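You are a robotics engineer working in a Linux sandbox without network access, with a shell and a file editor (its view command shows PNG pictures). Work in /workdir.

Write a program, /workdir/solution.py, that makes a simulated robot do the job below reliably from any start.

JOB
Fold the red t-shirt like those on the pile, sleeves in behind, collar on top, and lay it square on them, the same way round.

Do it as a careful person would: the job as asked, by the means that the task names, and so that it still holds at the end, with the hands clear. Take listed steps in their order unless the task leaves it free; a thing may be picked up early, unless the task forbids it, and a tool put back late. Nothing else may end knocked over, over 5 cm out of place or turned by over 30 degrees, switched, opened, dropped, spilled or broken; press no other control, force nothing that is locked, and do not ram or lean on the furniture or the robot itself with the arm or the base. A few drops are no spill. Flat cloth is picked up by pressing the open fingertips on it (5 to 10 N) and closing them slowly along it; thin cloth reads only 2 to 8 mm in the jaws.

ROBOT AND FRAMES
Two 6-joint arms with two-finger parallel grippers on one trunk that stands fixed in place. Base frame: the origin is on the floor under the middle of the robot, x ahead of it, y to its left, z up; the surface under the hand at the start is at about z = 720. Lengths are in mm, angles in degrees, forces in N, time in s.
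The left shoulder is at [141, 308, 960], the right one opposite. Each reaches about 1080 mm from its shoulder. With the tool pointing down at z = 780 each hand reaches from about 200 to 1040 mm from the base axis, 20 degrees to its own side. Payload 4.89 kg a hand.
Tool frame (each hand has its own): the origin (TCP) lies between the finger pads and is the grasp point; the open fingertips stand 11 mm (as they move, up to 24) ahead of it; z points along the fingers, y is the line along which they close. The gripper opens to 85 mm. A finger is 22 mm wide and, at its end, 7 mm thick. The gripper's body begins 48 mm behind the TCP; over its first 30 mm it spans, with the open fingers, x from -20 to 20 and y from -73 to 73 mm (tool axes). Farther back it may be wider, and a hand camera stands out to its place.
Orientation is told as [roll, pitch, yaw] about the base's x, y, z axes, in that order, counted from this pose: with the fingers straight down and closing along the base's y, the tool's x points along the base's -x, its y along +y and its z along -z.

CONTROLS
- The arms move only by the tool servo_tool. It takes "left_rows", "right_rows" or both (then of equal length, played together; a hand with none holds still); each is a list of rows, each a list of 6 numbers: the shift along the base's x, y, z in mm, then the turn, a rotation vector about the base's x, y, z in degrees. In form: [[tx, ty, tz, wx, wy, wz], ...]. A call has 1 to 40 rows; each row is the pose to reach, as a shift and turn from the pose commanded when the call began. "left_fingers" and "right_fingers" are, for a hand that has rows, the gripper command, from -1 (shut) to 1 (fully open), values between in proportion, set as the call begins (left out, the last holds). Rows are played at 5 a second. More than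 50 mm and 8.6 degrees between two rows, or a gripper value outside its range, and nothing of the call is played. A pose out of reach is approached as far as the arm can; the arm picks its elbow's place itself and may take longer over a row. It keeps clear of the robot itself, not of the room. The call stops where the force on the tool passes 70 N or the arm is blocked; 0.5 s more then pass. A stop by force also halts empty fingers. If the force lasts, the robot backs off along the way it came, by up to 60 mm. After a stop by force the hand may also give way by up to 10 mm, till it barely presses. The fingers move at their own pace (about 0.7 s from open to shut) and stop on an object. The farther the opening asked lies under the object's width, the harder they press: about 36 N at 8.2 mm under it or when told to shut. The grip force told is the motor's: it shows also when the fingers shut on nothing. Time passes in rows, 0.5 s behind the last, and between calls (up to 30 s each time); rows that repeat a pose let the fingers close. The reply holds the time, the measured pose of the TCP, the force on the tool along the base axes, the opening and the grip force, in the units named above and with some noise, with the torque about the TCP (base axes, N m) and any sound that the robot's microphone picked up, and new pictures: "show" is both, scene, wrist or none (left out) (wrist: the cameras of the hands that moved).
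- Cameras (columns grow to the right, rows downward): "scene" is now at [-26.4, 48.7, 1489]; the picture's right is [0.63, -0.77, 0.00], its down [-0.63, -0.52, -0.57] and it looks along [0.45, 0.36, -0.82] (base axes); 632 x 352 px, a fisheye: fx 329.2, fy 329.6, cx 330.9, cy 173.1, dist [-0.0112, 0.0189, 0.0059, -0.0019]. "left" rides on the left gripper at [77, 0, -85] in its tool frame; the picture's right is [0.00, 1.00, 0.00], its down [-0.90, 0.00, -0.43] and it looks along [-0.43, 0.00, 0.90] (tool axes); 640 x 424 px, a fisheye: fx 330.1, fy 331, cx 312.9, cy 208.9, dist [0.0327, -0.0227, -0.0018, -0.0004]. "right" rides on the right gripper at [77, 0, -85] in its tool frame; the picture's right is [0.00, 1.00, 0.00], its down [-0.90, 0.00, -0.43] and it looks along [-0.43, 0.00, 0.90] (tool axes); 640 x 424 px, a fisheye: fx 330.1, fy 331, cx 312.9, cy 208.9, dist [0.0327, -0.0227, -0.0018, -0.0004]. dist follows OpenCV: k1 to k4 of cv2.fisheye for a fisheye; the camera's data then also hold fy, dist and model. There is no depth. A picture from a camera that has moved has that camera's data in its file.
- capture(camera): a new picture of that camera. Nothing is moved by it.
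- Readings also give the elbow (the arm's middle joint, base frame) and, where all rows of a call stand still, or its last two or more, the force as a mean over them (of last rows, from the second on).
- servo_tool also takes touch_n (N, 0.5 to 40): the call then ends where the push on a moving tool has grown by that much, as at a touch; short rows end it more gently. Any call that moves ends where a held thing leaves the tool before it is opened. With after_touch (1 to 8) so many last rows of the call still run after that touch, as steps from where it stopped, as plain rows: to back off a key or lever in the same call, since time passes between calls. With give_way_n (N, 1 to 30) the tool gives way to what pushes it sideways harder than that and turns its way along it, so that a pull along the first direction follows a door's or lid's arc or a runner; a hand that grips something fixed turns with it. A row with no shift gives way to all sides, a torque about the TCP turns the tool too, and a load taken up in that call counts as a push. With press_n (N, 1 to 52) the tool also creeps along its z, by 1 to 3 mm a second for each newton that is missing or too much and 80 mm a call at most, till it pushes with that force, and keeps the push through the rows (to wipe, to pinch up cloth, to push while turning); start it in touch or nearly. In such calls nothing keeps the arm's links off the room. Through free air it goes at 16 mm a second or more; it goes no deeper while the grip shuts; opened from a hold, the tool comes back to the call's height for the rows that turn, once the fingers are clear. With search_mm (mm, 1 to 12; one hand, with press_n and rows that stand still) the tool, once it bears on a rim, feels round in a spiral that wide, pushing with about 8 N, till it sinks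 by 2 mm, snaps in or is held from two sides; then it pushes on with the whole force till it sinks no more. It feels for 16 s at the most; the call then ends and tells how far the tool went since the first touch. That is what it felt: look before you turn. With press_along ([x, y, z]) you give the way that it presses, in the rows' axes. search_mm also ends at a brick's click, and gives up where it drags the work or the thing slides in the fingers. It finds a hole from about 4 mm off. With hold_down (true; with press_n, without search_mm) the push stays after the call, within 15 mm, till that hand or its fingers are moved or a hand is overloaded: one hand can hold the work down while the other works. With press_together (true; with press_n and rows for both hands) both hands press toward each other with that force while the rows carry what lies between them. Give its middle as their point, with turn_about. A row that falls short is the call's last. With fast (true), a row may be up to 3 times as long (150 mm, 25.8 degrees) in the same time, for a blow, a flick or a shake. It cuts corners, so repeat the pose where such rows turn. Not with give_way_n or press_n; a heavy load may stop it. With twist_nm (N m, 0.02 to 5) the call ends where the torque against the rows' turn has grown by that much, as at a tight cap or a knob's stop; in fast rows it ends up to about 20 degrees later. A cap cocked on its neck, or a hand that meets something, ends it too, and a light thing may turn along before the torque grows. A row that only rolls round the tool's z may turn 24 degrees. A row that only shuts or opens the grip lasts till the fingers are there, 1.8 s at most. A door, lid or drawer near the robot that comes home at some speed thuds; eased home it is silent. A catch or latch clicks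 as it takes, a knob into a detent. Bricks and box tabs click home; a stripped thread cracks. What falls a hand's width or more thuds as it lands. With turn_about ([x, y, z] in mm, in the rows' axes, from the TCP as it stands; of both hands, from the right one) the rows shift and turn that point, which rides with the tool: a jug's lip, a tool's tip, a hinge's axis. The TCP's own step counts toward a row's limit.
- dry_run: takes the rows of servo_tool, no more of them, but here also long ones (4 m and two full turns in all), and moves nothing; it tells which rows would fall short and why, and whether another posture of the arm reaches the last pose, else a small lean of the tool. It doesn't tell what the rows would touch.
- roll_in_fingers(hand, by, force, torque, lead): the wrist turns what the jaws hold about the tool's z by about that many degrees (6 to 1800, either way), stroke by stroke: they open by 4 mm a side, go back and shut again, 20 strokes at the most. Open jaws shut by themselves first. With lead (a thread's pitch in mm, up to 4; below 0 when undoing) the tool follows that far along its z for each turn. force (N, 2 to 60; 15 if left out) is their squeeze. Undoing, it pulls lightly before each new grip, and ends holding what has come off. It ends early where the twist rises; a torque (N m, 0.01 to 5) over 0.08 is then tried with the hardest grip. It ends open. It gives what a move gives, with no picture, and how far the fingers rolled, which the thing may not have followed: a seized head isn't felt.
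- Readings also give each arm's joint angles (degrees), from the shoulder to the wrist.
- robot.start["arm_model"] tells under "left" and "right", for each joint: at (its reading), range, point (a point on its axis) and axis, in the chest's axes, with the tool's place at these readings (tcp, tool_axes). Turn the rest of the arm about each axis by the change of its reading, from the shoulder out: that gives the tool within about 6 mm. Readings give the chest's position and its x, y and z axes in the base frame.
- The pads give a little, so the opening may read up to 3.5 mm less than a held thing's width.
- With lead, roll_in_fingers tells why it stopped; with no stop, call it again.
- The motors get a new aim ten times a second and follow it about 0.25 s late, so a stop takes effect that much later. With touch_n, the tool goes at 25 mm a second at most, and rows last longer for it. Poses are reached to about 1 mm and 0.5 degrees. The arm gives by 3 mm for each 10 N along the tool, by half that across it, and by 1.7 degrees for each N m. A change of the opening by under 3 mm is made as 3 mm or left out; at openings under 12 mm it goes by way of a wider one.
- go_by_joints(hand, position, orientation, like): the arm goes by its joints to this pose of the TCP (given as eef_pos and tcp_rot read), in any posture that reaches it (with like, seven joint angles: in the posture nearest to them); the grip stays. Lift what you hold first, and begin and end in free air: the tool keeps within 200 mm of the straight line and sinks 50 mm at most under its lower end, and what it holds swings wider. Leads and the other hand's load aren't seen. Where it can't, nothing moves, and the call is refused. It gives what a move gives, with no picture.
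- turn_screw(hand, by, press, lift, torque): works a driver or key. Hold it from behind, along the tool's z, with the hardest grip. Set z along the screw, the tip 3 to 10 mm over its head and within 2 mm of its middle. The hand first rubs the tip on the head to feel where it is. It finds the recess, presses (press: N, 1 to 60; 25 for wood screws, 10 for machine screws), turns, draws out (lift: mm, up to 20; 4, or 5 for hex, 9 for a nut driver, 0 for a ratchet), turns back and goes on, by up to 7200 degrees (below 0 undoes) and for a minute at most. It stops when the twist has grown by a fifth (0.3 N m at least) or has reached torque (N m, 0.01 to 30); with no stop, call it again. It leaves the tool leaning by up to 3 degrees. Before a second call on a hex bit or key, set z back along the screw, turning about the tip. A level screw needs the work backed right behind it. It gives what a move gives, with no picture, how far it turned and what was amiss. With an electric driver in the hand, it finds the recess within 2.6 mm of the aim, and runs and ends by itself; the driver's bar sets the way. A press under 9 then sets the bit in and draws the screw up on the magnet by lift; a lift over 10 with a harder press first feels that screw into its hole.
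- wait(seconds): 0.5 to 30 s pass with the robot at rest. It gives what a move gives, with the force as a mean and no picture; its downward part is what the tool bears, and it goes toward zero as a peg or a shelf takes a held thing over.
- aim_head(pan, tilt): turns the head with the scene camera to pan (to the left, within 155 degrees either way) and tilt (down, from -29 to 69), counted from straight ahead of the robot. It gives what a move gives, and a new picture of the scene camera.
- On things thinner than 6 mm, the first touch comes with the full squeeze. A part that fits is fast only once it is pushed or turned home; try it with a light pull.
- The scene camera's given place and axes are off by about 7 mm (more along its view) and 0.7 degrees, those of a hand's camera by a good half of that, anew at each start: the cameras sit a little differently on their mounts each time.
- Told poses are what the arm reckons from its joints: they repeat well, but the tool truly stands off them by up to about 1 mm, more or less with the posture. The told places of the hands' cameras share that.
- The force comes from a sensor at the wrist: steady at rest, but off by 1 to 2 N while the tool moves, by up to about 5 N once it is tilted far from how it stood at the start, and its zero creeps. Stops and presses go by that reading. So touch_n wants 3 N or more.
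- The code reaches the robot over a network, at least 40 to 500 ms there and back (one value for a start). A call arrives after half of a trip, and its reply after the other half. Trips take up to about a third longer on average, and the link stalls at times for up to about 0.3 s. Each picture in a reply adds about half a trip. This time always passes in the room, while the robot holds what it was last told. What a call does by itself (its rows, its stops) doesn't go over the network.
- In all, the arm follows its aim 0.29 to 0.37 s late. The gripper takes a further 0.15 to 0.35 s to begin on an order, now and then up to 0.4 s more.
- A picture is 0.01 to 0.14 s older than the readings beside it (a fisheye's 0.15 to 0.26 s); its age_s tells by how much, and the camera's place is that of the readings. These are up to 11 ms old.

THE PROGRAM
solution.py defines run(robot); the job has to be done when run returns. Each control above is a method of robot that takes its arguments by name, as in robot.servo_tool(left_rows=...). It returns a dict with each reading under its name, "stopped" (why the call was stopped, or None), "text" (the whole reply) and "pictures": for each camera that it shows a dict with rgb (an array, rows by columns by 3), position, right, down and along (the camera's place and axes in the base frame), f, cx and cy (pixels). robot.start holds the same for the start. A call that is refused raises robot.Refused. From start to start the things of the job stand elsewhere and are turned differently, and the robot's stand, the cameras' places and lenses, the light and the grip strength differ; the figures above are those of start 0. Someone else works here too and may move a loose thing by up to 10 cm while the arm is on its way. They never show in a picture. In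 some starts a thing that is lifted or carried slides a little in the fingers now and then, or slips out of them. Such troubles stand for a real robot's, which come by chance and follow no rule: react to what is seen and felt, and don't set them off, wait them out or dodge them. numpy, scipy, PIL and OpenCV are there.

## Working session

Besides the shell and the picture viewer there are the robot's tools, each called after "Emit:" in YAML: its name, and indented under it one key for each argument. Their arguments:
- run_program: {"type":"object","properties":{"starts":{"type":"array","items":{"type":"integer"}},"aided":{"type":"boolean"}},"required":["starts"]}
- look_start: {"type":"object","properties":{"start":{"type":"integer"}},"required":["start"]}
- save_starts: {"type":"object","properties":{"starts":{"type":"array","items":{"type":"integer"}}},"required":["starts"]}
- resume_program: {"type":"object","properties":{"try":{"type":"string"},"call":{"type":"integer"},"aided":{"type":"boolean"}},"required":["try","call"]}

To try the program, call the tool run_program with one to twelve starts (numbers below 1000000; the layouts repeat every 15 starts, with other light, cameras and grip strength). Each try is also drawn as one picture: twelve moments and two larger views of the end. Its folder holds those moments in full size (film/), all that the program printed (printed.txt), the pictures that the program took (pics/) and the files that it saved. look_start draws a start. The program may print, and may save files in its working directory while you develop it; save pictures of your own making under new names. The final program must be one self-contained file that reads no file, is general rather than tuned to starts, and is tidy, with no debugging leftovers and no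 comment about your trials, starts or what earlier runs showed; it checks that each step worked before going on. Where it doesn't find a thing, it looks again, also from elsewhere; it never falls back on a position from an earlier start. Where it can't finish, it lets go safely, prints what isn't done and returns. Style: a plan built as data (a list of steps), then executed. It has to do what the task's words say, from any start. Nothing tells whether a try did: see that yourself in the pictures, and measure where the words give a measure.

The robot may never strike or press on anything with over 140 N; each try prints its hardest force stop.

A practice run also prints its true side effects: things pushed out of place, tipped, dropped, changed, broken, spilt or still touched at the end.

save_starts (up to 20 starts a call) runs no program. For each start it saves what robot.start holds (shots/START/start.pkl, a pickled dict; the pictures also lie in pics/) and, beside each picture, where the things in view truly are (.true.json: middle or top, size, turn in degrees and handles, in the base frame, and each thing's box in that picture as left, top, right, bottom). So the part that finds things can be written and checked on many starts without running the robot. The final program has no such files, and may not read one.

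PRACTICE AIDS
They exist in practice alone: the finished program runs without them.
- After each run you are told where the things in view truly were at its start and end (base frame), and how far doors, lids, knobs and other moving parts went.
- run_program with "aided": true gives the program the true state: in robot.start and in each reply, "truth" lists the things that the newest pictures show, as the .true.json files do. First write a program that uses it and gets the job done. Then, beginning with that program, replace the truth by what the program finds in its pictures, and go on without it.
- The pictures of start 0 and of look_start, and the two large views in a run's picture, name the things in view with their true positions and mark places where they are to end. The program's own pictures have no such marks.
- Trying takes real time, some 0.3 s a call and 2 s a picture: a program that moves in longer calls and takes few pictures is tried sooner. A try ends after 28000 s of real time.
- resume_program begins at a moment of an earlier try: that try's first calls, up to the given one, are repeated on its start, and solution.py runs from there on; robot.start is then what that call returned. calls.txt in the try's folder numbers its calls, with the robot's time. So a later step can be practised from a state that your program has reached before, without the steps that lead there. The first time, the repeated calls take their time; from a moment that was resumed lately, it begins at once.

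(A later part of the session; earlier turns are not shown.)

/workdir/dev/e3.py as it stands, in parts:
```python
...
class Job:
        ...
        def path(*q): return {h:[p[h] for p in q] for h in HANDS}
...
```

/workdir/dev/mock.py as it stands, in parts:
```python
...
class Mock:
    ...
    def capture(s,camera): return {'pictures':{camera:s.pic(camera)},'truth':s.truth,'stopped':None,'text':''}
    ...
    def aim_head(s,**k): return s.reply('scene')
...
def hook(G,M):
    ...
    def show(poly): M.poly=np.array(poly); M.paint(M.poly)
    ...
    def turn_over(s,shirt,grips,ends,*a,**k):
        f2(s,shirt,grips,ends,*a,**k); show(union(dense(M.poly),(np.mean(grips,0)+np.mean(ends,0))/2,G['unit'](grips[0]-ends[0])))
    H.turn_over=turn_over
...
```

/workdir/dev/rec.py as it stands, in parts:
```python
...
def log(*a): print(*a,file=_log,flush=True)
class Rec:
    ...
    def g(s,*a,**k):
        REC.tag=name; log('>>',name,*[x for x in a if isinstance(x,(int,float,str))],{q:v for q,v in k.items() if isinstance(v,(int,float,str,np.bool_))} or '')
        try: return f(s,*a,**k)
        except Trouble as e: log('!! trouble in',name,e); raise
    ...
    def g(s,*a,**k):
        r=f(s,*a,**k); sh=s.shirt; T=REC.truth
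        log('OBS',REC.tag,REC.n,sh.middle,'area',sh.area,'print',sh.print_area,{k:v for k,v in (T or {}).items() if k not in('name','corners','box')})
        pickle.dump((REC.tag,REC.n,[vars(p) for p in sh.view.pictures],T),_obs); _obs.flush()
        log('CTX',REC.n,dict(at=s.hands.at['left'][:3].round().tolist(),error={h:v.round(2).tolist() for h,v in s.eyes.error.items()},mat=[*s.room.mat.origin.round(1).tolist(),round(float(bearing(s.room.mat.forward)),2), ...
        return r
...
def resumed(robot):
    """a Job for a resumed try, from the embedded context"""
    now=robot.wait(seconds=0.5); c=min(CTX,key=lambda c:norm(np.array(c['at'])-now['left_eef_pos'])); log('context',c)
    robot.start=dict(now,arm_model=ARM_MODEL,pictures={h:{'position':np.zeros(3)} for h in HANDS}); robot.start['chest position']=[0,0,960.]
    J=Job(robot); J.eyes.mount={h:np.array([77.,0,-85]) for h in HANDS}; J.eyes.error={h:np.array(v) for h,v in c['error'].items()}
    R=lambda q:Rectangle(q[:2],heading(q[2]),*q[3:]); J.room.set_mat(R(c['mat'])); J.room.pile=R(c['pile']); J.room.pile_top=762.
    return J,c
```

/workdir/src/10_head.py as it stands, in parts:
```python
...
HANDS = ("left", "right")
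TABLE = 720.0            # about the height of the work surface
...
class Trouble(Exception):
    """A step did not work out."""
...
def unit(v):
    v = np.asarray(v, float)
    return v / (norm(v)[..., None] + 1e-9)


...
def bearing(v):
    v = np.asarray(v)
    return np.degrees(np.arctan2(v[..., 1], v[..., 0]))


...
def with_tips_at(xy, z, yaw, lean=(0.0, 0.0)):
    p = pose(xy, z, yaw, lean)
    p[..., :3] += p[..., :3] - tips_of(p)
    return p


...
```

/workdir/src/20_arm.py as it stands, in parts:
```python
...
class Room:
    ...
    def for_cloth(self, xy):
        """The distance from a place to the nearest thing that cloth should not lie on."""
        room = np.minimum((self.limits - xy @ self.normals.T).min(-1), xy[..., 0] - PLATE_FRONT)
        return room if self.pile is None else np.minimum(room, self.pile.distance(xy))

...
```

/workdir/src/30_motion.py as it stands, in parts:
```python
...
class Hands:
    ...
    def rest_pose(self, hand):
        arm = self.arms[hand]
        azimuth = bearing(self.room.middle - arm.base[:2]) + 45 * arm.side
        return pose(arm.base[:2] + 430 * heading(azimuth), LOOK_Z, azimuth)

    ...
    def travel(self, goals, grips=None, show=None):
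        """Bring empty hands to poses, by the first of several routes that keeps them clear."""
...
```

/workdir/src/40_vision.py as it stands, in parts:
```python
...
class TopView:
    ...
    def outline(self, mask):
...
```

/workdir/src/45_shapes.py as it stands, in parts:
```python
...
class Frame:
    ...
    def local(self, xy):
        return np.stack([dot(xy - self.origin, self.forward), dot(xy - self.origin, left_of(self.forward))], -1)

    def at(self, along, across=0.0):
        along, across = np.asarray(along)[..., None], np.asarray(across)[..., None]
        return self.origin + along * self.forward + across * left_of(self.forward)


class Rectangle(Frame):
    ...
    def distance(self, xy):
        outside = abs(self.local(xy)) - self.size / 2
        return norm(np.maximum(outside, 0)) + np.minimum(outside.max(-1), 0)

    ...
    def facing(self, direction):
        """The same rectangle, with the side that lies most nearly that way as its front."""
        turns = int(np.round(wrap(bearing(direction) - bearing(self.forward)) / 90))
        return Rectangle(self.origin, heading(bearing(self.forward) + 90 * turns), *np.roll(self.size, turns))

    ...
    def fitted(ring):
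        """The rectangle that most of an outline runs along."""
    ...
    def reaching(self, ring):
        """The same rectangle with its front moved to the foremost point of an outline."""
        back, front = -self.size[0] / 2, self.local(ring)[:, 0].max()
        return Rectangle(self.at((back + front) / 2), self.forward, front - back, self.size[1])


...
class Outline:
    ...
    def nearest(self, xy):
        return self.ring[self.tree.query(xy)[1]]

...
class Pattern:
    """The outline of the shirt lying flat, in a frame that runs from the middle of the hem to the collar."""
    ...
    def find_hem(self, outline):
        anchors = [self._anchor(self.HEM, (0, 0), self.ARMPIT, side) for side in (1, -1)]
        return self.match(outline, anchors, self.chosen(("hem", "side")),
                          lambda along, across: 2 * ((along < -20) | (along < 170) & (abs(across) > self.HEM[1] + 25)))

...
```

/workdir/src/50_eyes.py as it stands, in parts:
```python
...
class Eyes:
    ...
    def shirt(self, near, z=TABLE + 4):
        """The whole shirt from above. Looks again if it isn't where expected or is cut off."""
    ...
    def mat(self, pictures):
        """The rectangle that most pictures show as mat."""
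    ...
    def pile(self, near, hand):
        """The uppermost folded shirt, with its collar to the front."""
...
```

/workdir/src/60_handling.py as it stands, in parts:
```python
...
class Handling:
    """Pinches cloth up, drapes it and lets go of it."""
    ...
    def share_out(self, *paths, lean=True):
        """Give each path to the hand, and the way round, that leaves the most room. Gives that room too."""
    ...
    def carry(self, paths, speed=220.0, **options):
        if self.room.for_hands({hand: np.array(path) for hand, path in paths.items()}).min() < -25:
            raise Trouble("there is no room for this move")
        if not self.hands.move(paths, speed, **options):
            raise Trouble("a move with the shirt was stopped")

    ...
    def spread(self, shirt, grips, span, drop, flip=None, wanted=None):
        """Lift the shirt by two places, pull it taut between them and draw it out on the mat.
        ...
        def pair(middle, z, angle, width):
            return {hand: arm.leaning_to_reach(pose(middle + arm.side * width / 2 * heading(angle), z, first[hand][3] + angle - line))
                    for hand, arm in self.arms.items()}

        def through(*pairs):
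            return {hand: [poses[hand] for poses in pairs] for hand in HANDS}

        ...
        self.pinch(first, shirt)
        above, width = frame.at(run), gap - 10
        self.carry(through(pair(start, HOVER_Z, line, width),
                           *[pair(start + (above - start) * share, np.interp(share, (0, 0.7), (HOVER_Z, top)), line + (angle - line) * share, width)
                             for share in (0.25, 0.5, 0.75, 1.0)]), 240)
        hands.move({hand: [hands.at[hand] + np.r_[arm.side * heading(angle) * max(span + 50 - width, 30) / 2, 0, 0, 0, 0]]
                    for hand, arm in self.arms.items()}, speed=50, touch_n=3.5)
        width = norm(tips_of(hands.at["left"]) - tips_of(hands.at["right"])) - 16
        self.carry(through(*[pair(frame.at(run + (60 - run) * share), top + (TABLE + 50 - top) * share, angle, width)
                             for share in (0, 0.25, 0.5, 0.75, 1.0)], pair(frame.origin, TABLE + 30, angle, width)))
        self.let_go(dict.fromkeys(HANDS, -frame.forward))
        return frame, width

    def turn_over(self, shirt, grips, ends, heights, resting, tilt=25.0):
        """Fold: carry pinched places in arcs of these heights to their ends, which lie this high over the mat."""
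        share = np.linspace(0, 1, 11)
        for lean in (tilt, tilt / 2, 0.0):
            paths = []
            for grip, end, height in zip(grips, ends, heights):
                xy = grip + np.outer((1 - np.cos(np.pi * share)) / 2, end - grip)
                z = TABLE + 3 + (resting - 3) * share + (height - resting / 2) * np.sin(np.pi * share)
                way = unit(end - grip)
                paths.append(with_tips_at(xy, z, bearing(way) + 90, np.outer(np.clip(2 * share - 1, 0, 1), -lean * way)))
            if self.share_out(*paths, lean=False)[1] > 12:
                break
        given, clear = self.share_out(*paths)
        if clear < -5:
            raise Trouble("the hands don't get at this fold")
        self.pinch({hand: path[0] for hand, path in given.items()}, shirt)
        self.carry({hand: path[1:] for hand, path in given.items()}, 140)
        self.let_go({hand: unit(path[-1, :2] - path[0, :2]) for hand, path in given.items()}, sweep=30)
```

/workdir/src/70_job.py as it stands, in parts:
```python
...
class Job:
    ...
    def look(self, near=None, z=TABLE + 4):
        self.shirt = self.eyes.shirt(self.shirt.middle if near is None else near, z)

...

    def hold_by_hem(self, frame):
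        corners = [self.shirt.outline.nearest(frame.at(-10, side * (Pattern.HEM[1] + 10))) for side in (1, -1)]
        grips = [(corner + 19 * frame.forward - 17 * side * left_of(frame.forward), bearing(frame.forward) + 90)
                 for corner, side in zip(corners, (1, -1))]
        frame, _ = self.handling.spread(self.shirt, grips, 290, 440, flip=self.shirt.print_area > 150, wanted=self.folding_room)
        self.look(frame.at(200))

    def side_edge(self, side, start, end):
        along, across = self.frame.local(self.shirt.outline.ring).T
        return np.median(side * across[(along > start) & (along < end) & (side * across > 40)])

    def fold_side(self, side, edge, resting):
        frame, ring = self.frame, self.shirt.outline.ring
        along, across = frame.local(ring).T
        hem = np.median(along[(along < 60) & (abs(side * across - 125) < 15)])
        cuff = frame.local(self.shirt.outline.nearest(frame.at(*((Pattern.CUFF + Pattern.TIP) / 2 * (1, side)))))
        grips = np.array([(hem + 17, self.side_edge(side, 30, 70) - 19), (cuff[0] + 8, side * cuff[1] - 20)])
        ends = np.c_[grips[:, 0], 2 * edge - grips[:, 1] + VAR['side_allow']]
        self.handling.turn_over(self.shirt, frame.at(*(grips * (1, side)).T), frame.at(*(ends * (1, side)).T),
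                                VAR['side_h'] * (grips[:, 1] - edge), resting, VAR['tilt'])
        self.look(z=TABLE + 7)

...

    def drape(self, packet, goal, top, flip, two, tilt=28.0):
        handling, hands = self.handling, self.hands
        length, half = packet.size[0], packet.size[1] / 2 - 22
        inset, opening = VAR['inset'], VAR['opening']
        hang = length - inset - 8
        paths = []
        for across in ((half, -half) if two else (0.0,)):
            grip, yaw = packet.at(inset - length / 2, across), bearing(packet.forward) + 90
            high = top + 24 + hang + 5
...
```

View /workdir/view/a.png

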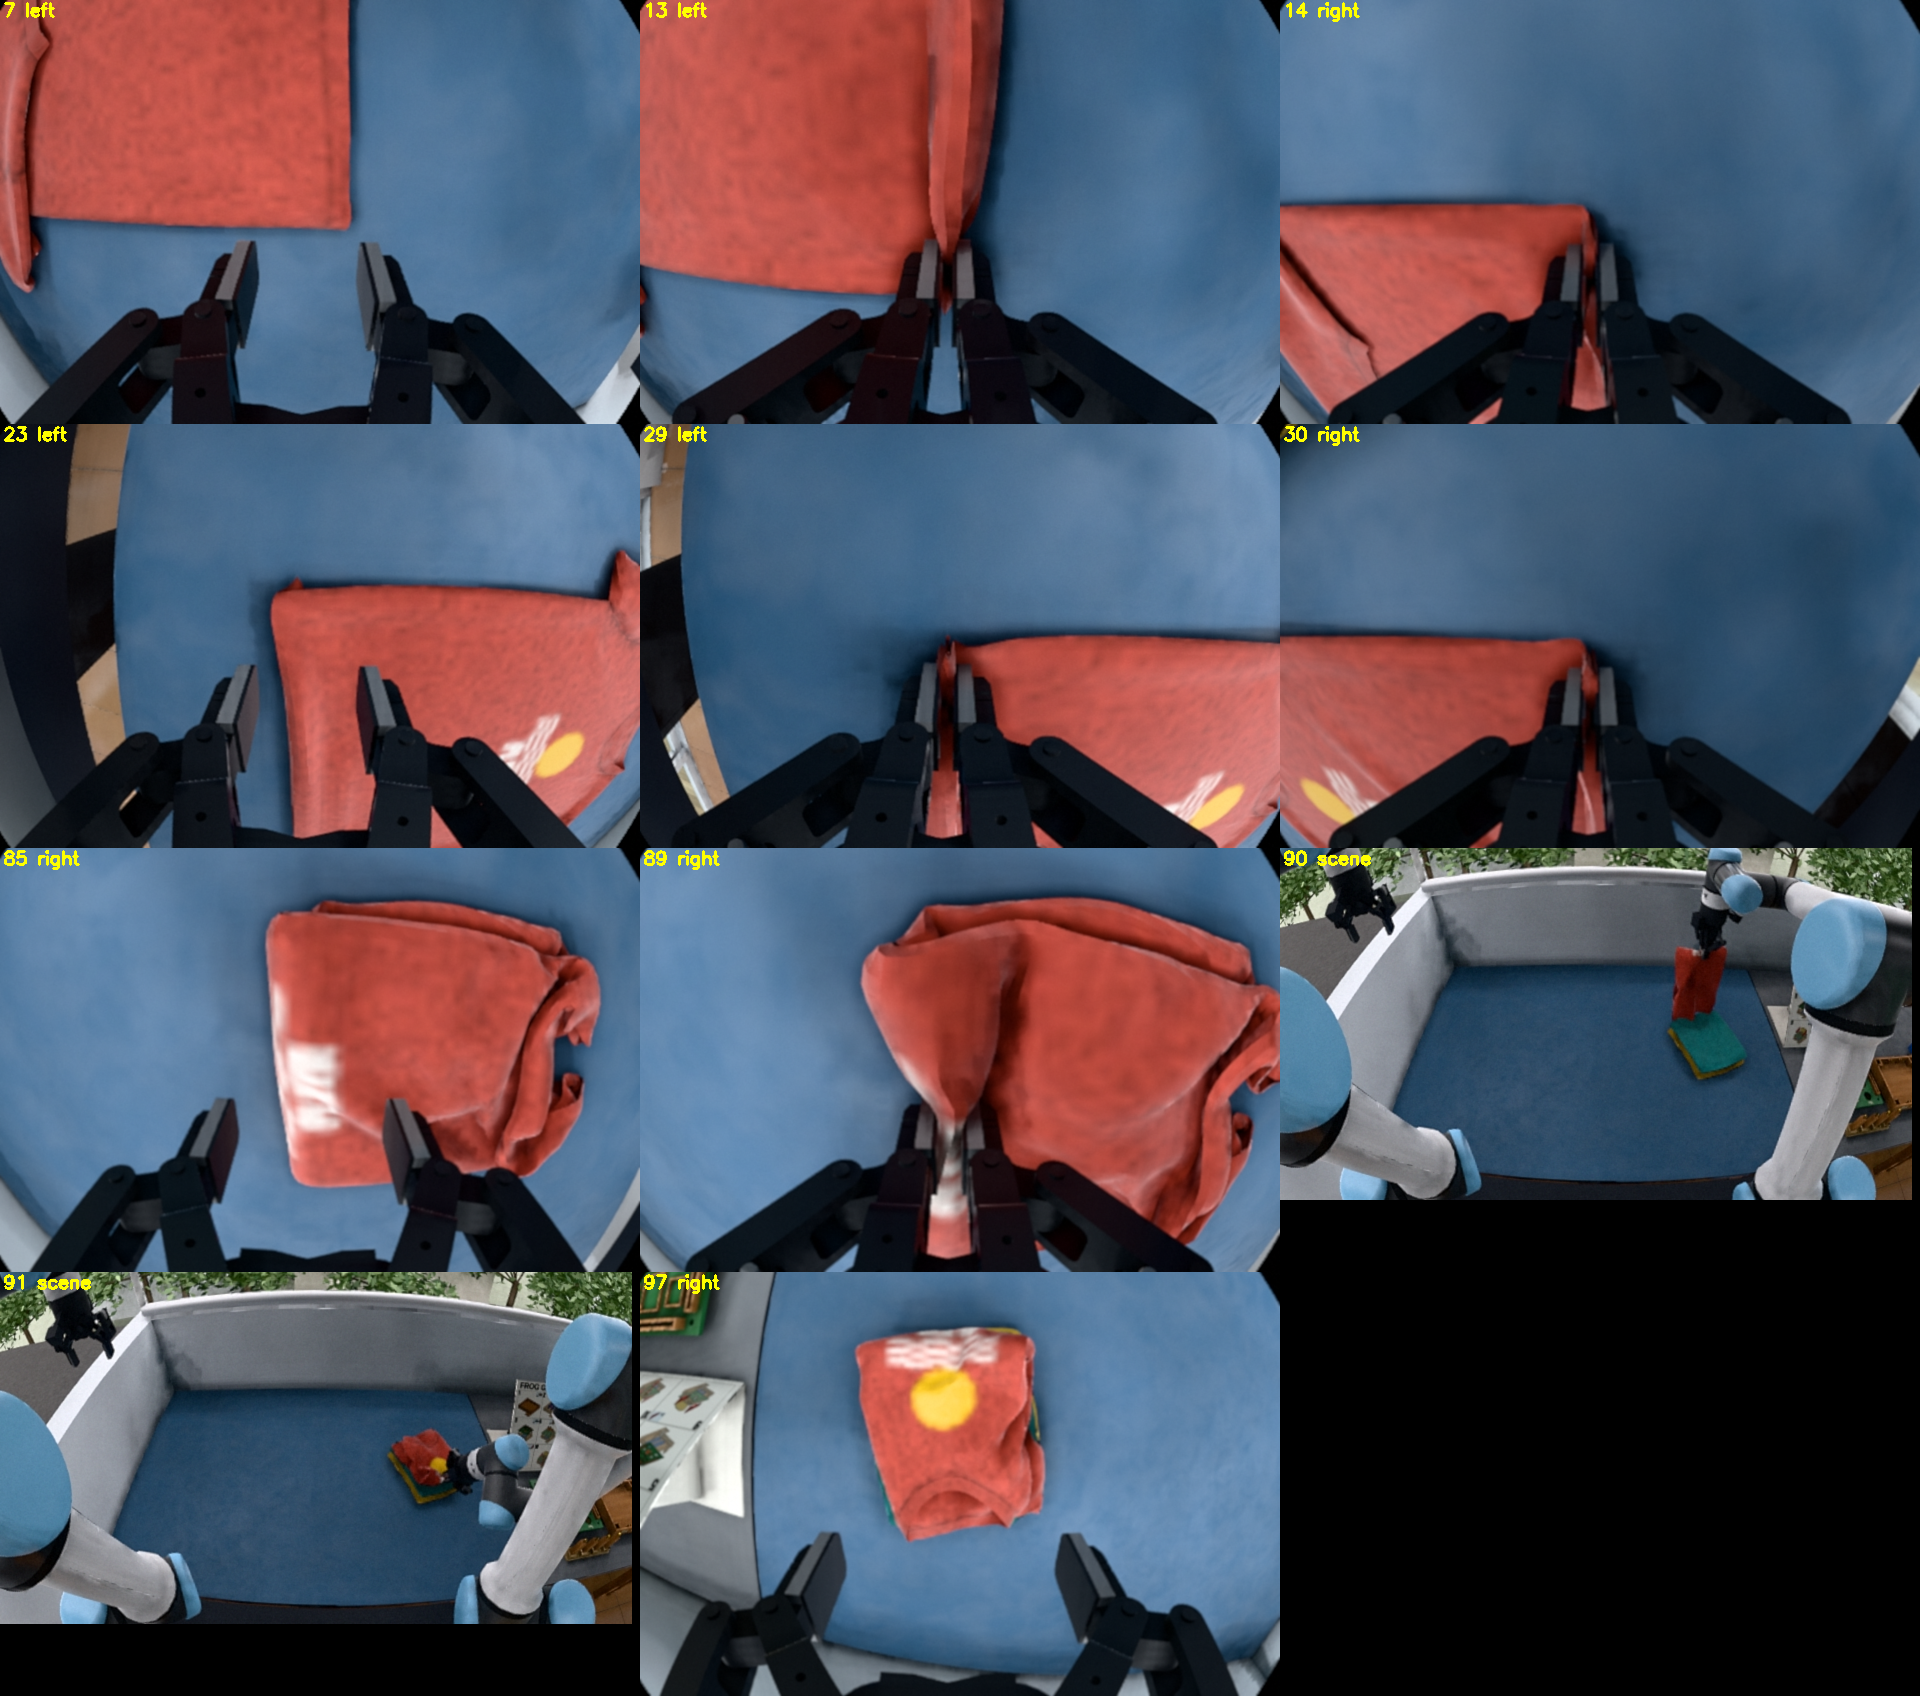

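View /workdir/runs/006_start13/film.png

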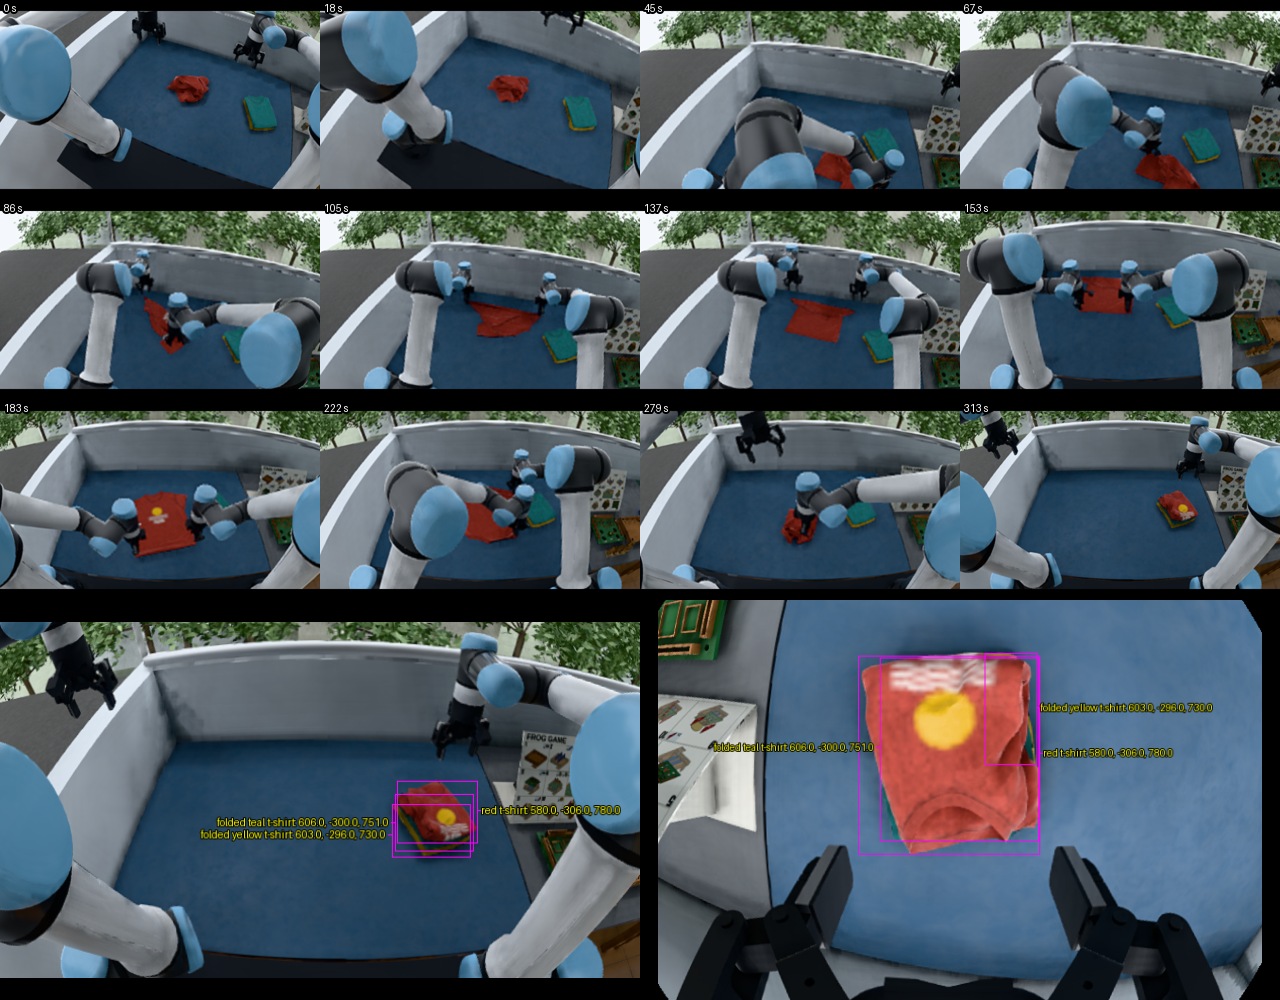

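```bash
cd /workdir && python3 - <<'EOF'
p='src/60_handling.py'; s=open(p).read()
a=s.index('    def turn_over(')
s=s[:a]+'''    def turn_over(self, shirt, grips, ends, heights, resting, tilt, opening=PINCH, draw=0.0):
        """Fold: carry pinched places in arcs of these heights to their ends, which lie `resting` over the mat."""
        share = np.linspace(0, 1, 11)
        for lean in tilt * np.array([1.0, 0.8, 0.6, 0.3, 0.0]):
            paths = []
            for (grip, yaw), end, height in zip(grips, ends, heights):
                xy = grip + np.outer((1 - np.cos(np.pi * share)) / 2, end - grip)
                z = TABLE + 3 + (resting - 3) * share + (height - resting / 2) * np.sin(np.pi * share)
                paths.append(with_tips_at(xy, z, yaw, np.outer(share, -lean * unit(end - grip))))
            if self.share_out(*paths, lean=False)[1] > 8:
                break
        given, clear = self.share_out(*paths)
        if clear < -5:
            raise Trouble("the hands don't get at this fold")
        self.pinch({hand: path[0] for hand, path in given.items()}, shirt, opening)
        self.carry({hand: path[1:] for hand, path in given.items()}, 140, show=VAR.get('show'))
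        self.let_go({hand: unit(path[-1, :2] - path[0, :2]) for hand, path in given.items()}, opening=opening + 8, sweep=30)

    def brush(self, strokes, height):
        """Stroke the shut fingertips from start to end, this high over the mat."""
        paths = [with_tips_at([start, start, end, end], TABLE + np.array([60, height, height, 60]), bearing(end - start) + 90)
                 for start, end in strokes]
        given, clear = self.share_out(*paths)
        if clear < -5:
            raise Trouble("the hands don't get at this stroke")
        self.hands.travel({hand: given[hand][0] if hand in given else self.hands.rest_pose(hand) for hand in HANDS},
                          grips=dict.fromkeys(given, 14.0))
        self.carry({hand: path[1:] for hand, path in given.items()}, 110)
'''
s=s.replace('''        self.carry(through(*[pair(frame.at(run + (60 - run) * share), top + (TABLE + 50 - top) * share, angle, width)
                             for share in (0, 0.25, 0.5, 0.75, 1.0)], pair(frame.origin, TABLE + 30, angle, width)))
''','''        way = [pair(frame.at(run + (60 - run) * share), top + (TABLE + 50 - top) * share, angle, width)
               for share in (0, 0.25, 0.5, 0.75, 1.0)] + [pair(frame.origin, TABLE + 30, angle, width)]
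        for part in ((0, 1), (1, 2), (2, 3), (3, 6)) if VAR.get('show') else ((0, 6),):
            self.carry(through(*way[part[0]:part[1]]), show=VAR.get('show'))
''')
open(p,'w').write(s)
p='src/70_job.py'; s=open(p).read()
a=s.index('    def hold_by_hem'); b=s.index('    def side_edge')
s=s[:a]+'''    def hold_by_hem(self, frame, flip):
        grips = []
        for side in (1, -1):
            out = unit(frame.at(-1, side) - frame.origin)
            grips.append((self.shirt.outline.nearest(frame.at(0, side * Pattern.HEM[1]) + 25 * out) - VAR['corner_inset'] * out, bearing(out)))
        frame, _ = self.handling.spread(self.shirt, grips, 290, 440, flip=flip, wanted=self.folding_room)
        self.look(frame.at(200))

    def tidy_sleeves(self):
        frame = self.frame
        self.handling.brush([(frame.at(335, side * 135), frame.at(290, side * 275)) for side in (1, -1)], VAR['brush_z'])
        self.look()

'''+s[b:]
a=s.index('    def fold_side'); b=s.index('    def drape')
s=s[:a]+'''    def fold_side(self, side, edge, resting, kind):
        frame, ring = self.frame, self.shirt.outline.ring
        along, across = frame.local(ring).T
        hem = np.median(along[(along < 60) & (abs(side * across - 125) < 15)])
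        cuff = frame.local(self.shirt.outline.nearest(frame.at(*((Pattern.CUFF + Pattern.TIP) / 2 * (1, side))))) * (1, side)
        seam = self.side_edge(side, 30, 70)
        if kind == 'into':
            grips, yaws, opening, tilt, allow = [(hem + 36, seam - 11), cuff + (6, -12)], (90, 90 + 25 * side), 36, 55, 0
        elif kind == 'small':
            grips, yaws, opening, tilt, allow = [(hem + 14, seam - 10), cuff + (5, -9)], (0, 25 * side), 26, 25, 4
        elif kind == 'corner':
            grips, yaws, opening, tilt, allow = [(hem + 13, seam - 13), cuff + (6, -12)], (-45 * side, 90 + 25 * side), 40, 55, 0
        grips = np.array(grips)
        ends = np.c_[grips[:, 0], 2 * edge - grips[:, 1] + allow]
        self.handling.turn_over(self.shirt, list(zip(frame.at(*(grips * (1, side)).T), bearing(frame.forward) + np.array(yaws))),
                                frame.at(*(ends * (1, side)).T), VAR['side_h'] * (grips[:, 1] - edge), resting, tilt, opening)
        self.look(z=TABLE + 7)

    def fold_across(self, kind):
        frame, ring = self.frame, self.shirt.outline.ring
        along, across = frame.local(ring).T
        hem, collar = np.median(along[(along < 60) & (abs(across) < 70)]), along.max()
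        edges = np.array([side * self.side_edge(side, hem + 25, hem + 70) for side in (1, -1)])
        middle = (self.side_edge(1, collar - 130, collar - 70) - self.side_edge(-1, collar - 130, collar - 70)) / 2
        if kind == 'corner':
            inset, sides, yaws, opening, tilt = 15, edges - (15, -15), (-45, 45), 44, 45
        elif kind == 'small':
            inset, sides, yaws, opening, tilt = 12, edges - (22, -22), (90, 90), 30, 30
        elif kind == 'one':
            inset, sides, yaws, opening, tilt = 12, np.array([edges.mean()]), (0,), 70, 55
        grips = frame.at(hem + inset, sides)
        ends = frame.at(collar - 16 - inset - VAR['cross_allow'], middle + sides - np.mean(sides))
        self.handling.turn_over(self.shirt, list(zip(grips, bearing(frame.forward) + np.array(yaws))), ends, [VAR['cross_h']] * 2, 26, tilt, opening)
        self.look(frame.at(320), z=TABLE + 12)
        ring = self.shirt.outline.ring
        self.packet = Rectangle.fitted(ring).facing(frame.forward).reaching(ring)

'''+s[b:]
open(p,'w').write(s)
p='src/20_arm.py'; s=open(p).read()
s=s.replace("np.minimum(room, self.pile.distance(xy))","np.minimum(room, self.pile.distance(xy) - 25)")
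open(p,'w').write(s)
p='dev/mock.py'; s=open(p).read()
s=s.replace("f2(s,shirt,grips,ends,*a,**k); show(","f2(s,shirt,grips,ends,*a,**k); grips=[g[0] for g in grips]; show(")
open(p,'w').write(s)
EOF
cat > dev/x1.py <<'EOF'
VAR=dict(side_h=0.9,cross_allow=0,cross_h=130,inset=22,opening=60,end_allow=8,corner_inset=18,brush_z=8,show='scene',sides=('into','small'),cross='corner')
def run(robot):
    robot=Rec(robot); J,c=resumed(robot); VAR.update(c['var']); robot.aim_head(pan=0,tilt=48)
    P=Handling.pinch
    def pinch(s,poses,*a):
        r=P(s,poses,*a)
        for h in poses: robot.capture(camera=h)
        return r
    Handling.pinch=pinch
    C=Handling.let_go
    def let_go(s,d,**k):
        for h in d: robot.capture(camera=h)
        C(s,d,**k)
    Handling.let_go=let_go
    J.look(np.array(c['near']))
    f,sc=J.pattern.find_hem(J.shirt.outline); log('hem',sc); J.hold_by_hem(f,True)
    J.frame,sc=J.pattern.find_hem(J.shirt.outline); J.tidy_sleeves(); J.frame,sc=J.pattern.find_hem(J.shirt.outline)
    J.fold_side(1,92,16,VAR['sides'][0]); J.fold_side(-1,92,18,VAR['sides'][1]); J.fold_across(VAR['cross']); log('packet',J.packet.size)
    print('done',robot.t)
EOF
python3 dev/build.py dev/x1.py 005_start13:72; python3 dev/mock.py 13:0; grep -v -e CTX -e OBS /tmp/mock/log13.txt | cut -c1-170
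```

```text
start 13:0
   tight -11 49.10000000000001 {'left': (107, [513.0, 140.0, 846.0, -80.0, -9.0, -32.0]), 'right': (-11, [735.0, 12.0, 846.0, 75.0, -9.0, -32.0])}
   tight -8 83.30000000000003 {'left': (-8, [366.0, 185.0, 855.0, 30.0, 35.0, -9.0]), 'right': (100, [326.0, 36.0, 855.0, 120.0, 35.0, -9.0])}
done 88.7
#1 [0] t=0.5 n=0 seconds=0.5 
context {'at': [648.0, 204.0, 1220.1], 'error': {'left': [-1.45121722, 0.68171159], 'right': [4.35886104, 0.02655998]}, 'mat': [591.0, 42.0, 89.86949721791152, 1196.0, 79
#2 [0] t=0.5 n=0 pan=0 tilt=48 
#3 [0] t=2.7 n=7 left=1.0 right=1.0  |l 665 223 1220.0 r -14 1 8 F 0 0 0 w85.0 |r 614 -82 1220.0 r 17 -7 7 F 0 0 0 w85.0
hem 0.993417883927155
>> hold_by_hem True 
#6 [1] t=4.9 n=7 left=-0.06 right=-0.06  |l 614 255 811.1 r -0 0 -45 F 0 0 0 w40.0 |r 612 -34 811.1 r 0 -0 45 F 0 0 0 w40.0
#7 [1] t=5.9 n=1   |l 614 255 765.1 r -0 0 -45 F 0 0 0 w40.0 |r 612 -34 765.1 r 0 -0 45 F 0 0 0 w40.0
#8 [1] t=7.9 n=6 touch_n=6 touch |l 614 255 737.1 r -0 0 -45 F 0 0 0 w40.0
#9 [1] t=9.9 n=6 touch_n=6 touch |r 612 -34 737.1 r 0 -0 45 F 0 0 0 w40.0
#10 [1] t=10.9 n=1 left=-1.0 right=-1.0  |l 614 255 744.1 r -0 0 -45 F 0 0 0 w4.0 |r 612 -34 744.1 r 0 -0 45 F 0 0 0 w4.0
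#13 [1] t=14.7 n=15   |l 294 269 1220.0 r -0 0 -60 F 0 0 0 w4.0 |r 222 -1 1220.0 r 0 -0 30 F 0 0 0 w4.0
#14 [1] t=16.3 n=4 touch_n=3.5 touch |l 302 298 1220.0 r -0 0 -60 F 0 0 0 w4.0 |r 214 -30 1220.0 r 0 -0 30 F 0 0 0 w4.0
#15 [1] t=17.3 n=1 show=scene  |l 300 290 1220.0 r -0 0 -60 F 0 0 0 w4.0 |r 216 -22 1220.0 r 0 -0 30 F 0 0 0 w4.0
#16 [1] t=18.9 n=4 show=scene  |l 409 261 1107.5 r -0 0 -60 F 0 0 0 w4.0 |r 325 -52 1107.5 r 0 -0 30 F 0 0 0 w4.0
#17 [1] t=20.5 n=4 show=scene  |l 518 232 995.0 r -0 0 -60 F 0 0 0 w4.0 |r 434 -81 995.0 r 0 -0 30 F 0 0 0 w4.0
#18 [1] t=23.1 n=9 show=scene  |l 793 158 750.0 r -0 0 -60 F 0 0 0 w4.0 |r 709 -154 750.0 r 0 -0 30 F 0 0 0 w4.0
#21 [1] t=25.7 n=9 left=0.06 right=0.06  |l 832 148 840.0 r -0 0 -60 F 0 0 0 w45.0 |r 748 -165 840.0 r 0 -0 30 F 0 0 0 w45.0
#22 [1] t=28.1 n=8 left=1.0 right=1.0  |l 499 151 1220.0 r -11 6 5 F 0 0 0 w85.0 |r 519 -53 1220.0 r 11 6 6 F 0 0 0 w85.0
>> tidy_sleeves 
#25 [1] t=30.3 n=7 right=-0.67 left=-0.67  |l 480 214 804.0 r -0 -0 -33 F 0 0 0 w13.999999999999998 |r 409 -47 804.0 r -0 -0 3 F 0 0 0 w13.999999999999998
#26 [1] t=33.5 n=12   |l 560 337 804.0 r -0 -0 -33 F 0 0 0 w13.999999999999998 |r 416 -194 804.0 r -0 -0 3 F 0 0 0 w13.999999999999998
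#27 [1] t=35.7 n=7 left=1.0 right=1.0  |l 513 174 1220.0 r -11 6 7 F 0 0 0 w85.0 |r 541 -29 1220.0 r 11 6 8 F 0 0 0 w85.0
>> fold_side 1 92 16 into 
#30 [1] t=38.1 n=8 right=-0.15 left=-0.15  |l 438 -136 811.7 r -0 0 -80 F 0 0 0 w36.0 |r 694 -137 853.7 r -0 -0 75 F 0 0 0 w36.0
#31 [1] t=39.1 n=1   |l 438 -136 765.7 r -0 0 -80 F 0 0 0 w36.0 |r 694 -137 807.7 r -0 -0 75 F 0 0 0 w36.0
#32 [1] t=42.7 n=14 touch_n=6 touch |r 694 -137 737.7 r -0 -0 75 F 0 0 0 w36.0
#33 [1] t=44.7 n=6 touch_n=6 touch |l 438 -136 737.7 r -0 0 -80 F 0 0 0 w36.0
#34 [1] t=45.7 n=1 right=-1.0 left=-1.0  |l 438 -136 744.7 r -0 0 -80 F 0 0 0 w4.0 |r 694 -137 744.7 r -0 -0 75 F 0 0 0 w4.0
#37 [1] t=49.1 n=13 show=scene  |l 506 111 756.1 r -15 -30 -76 F 0 0 0 w4.0 |r 727 -17 756.1 r -0 33 75 F 0 0 0 w4.0
#40 [1] t=51.5 n=8 right=0.04 left=0.04  |l 513 140 846.1 r -15 -30 -76 F 0 0 0 w44.00000000000001 |r 735 12 846.1 r -0 33 75 F 0 0 0 w44.00000000000001
#41 [1] t=53.7 n=7 left=1.0 right=1.0  |l 514 173 1220.0 r -11 6 7 F 0 0 0 w85.0 |r 541 -30 1220.0 r 11 6 8 F 0 0 0 w85.0
>> fold_side -1 92 18 small 
#44 [2] t=56.1 n=8 right=-0.39 left=-0.39  |l 549 280 812.8 r 0 -0 -40 F 0 0 0 w26.000000000000004 |r 789 142 812.8 r 6 -5 -15 F 0 0 0 w26.000000000000004
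#45 [2] t=57.1 n=1   |l 549 280 766.8 r 0 -0 -40 F 0 0 0 w26.000000000000004 |r 789 142 766.8 r 6 -5 -15 F 0 0 0 w26.000000000000004
#46 [2] t=59.1 n=6 touch_n=6 touch |r 789 142 738.8 r 6 -5 -15 F 0 0 0 w26.000000000000004
#47 [2] t=61.1 n=6 touch_n=6 touch |l 549 280 738.8 r 0 -0 -40 F 0 0 0 w26.000000000000004
#48 [2] t=62.1 n=1 right=-1.0 left=-1.0  |l 549 280 745.8 r 0 -0 -40 F 0 0 0 w4.0 |r 789 142 745.8 r 6 -5 -15 F 0 0 0 w4.0
#51 [2] t=65.5 n=13 show=scene  |l 484 42 762.0 r -0 0 -40 F 0 0 0 w4.0 |r 762 38 762.0 r 0 -0 -15 F 0 0 0 w4.0
#54 [2] t=67.9 n=8 right=-0.2 left=-0.2  |l 477 14 852.0 r -0 0 -40 F 0 0 0 w34.0 |r 755 8 852.0 r 0 -0 -15 F 0 0 0 w34.0
#55 [2] t=70.3 n=8 left=1.0 right=1.0  |l 507 203 1220.0 r -11 6 10 F 0 0 0 w85.0 |r 536 -8 1220.0 r 12 5 11 F 0 0 0 w85.0
>> fold_across corner 
#58 [2] t=72.9 n=9 right=0.04 left=0.04  |l 772 75 810.5 r -0 0 30 F 0 0 0 w44.00000000000001 |r 731 -74 810.5 r -0 0 120 F 0 0 0 w44.00000000000001
#59 [2] t=73.9 n=1   |l 772 75 764.5 r -0 0 30 F 0 0 0 w44.00000000000001 |r 731 -74 764.5 r -0 0 120 F 0 0 0 w44.00000000000001
#60 [2] t=75.9 n=6 touch_n=6 touch |r 731 -74 736.5 r -0 0 120 F 0 0 0 w44.00000000000001
#61 [2] t=77.9 n=6 touch_n=6 touch |l 772 75 736.5 r -0 0 30 F 0 0 0 w44.00000000000001
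#62 [2] t=78.9 n=1 right=-1.0 left=-1.0  |l 772 75 743.5 r -0 0 30 F 0 0 0 w4.0 |r 731 -74 743.5 r -0 0 120 F 0 0 0 w4.0
#65 [2] t=83.3 n=18 show=scene  |l 395 178 765.4 r -27 -25 36 F 0 0 0 w4.0 |r 355 28 765.4 r -27 25 114 F 0 0 0 w4.0
#68 [2] t=85.7 n=8 right=0.22 left=0.22  |l 366 186 855.4 r -27 -25 36 F 0 0 0 w52.00000000000001 |r 326 36 855.4 r -27 25 114 F 0 0 0 w52.00000000000001
#69 [2] t=88.7 n=11 left=1.0 right=1.0  |l 393 172 1220.0 r -11 6 9 F 0 0 0 w85.0 |r 428 -30 1220.0 r 11 6 10 F 0 0 0 w85.0
packet [216.  183.2]
```

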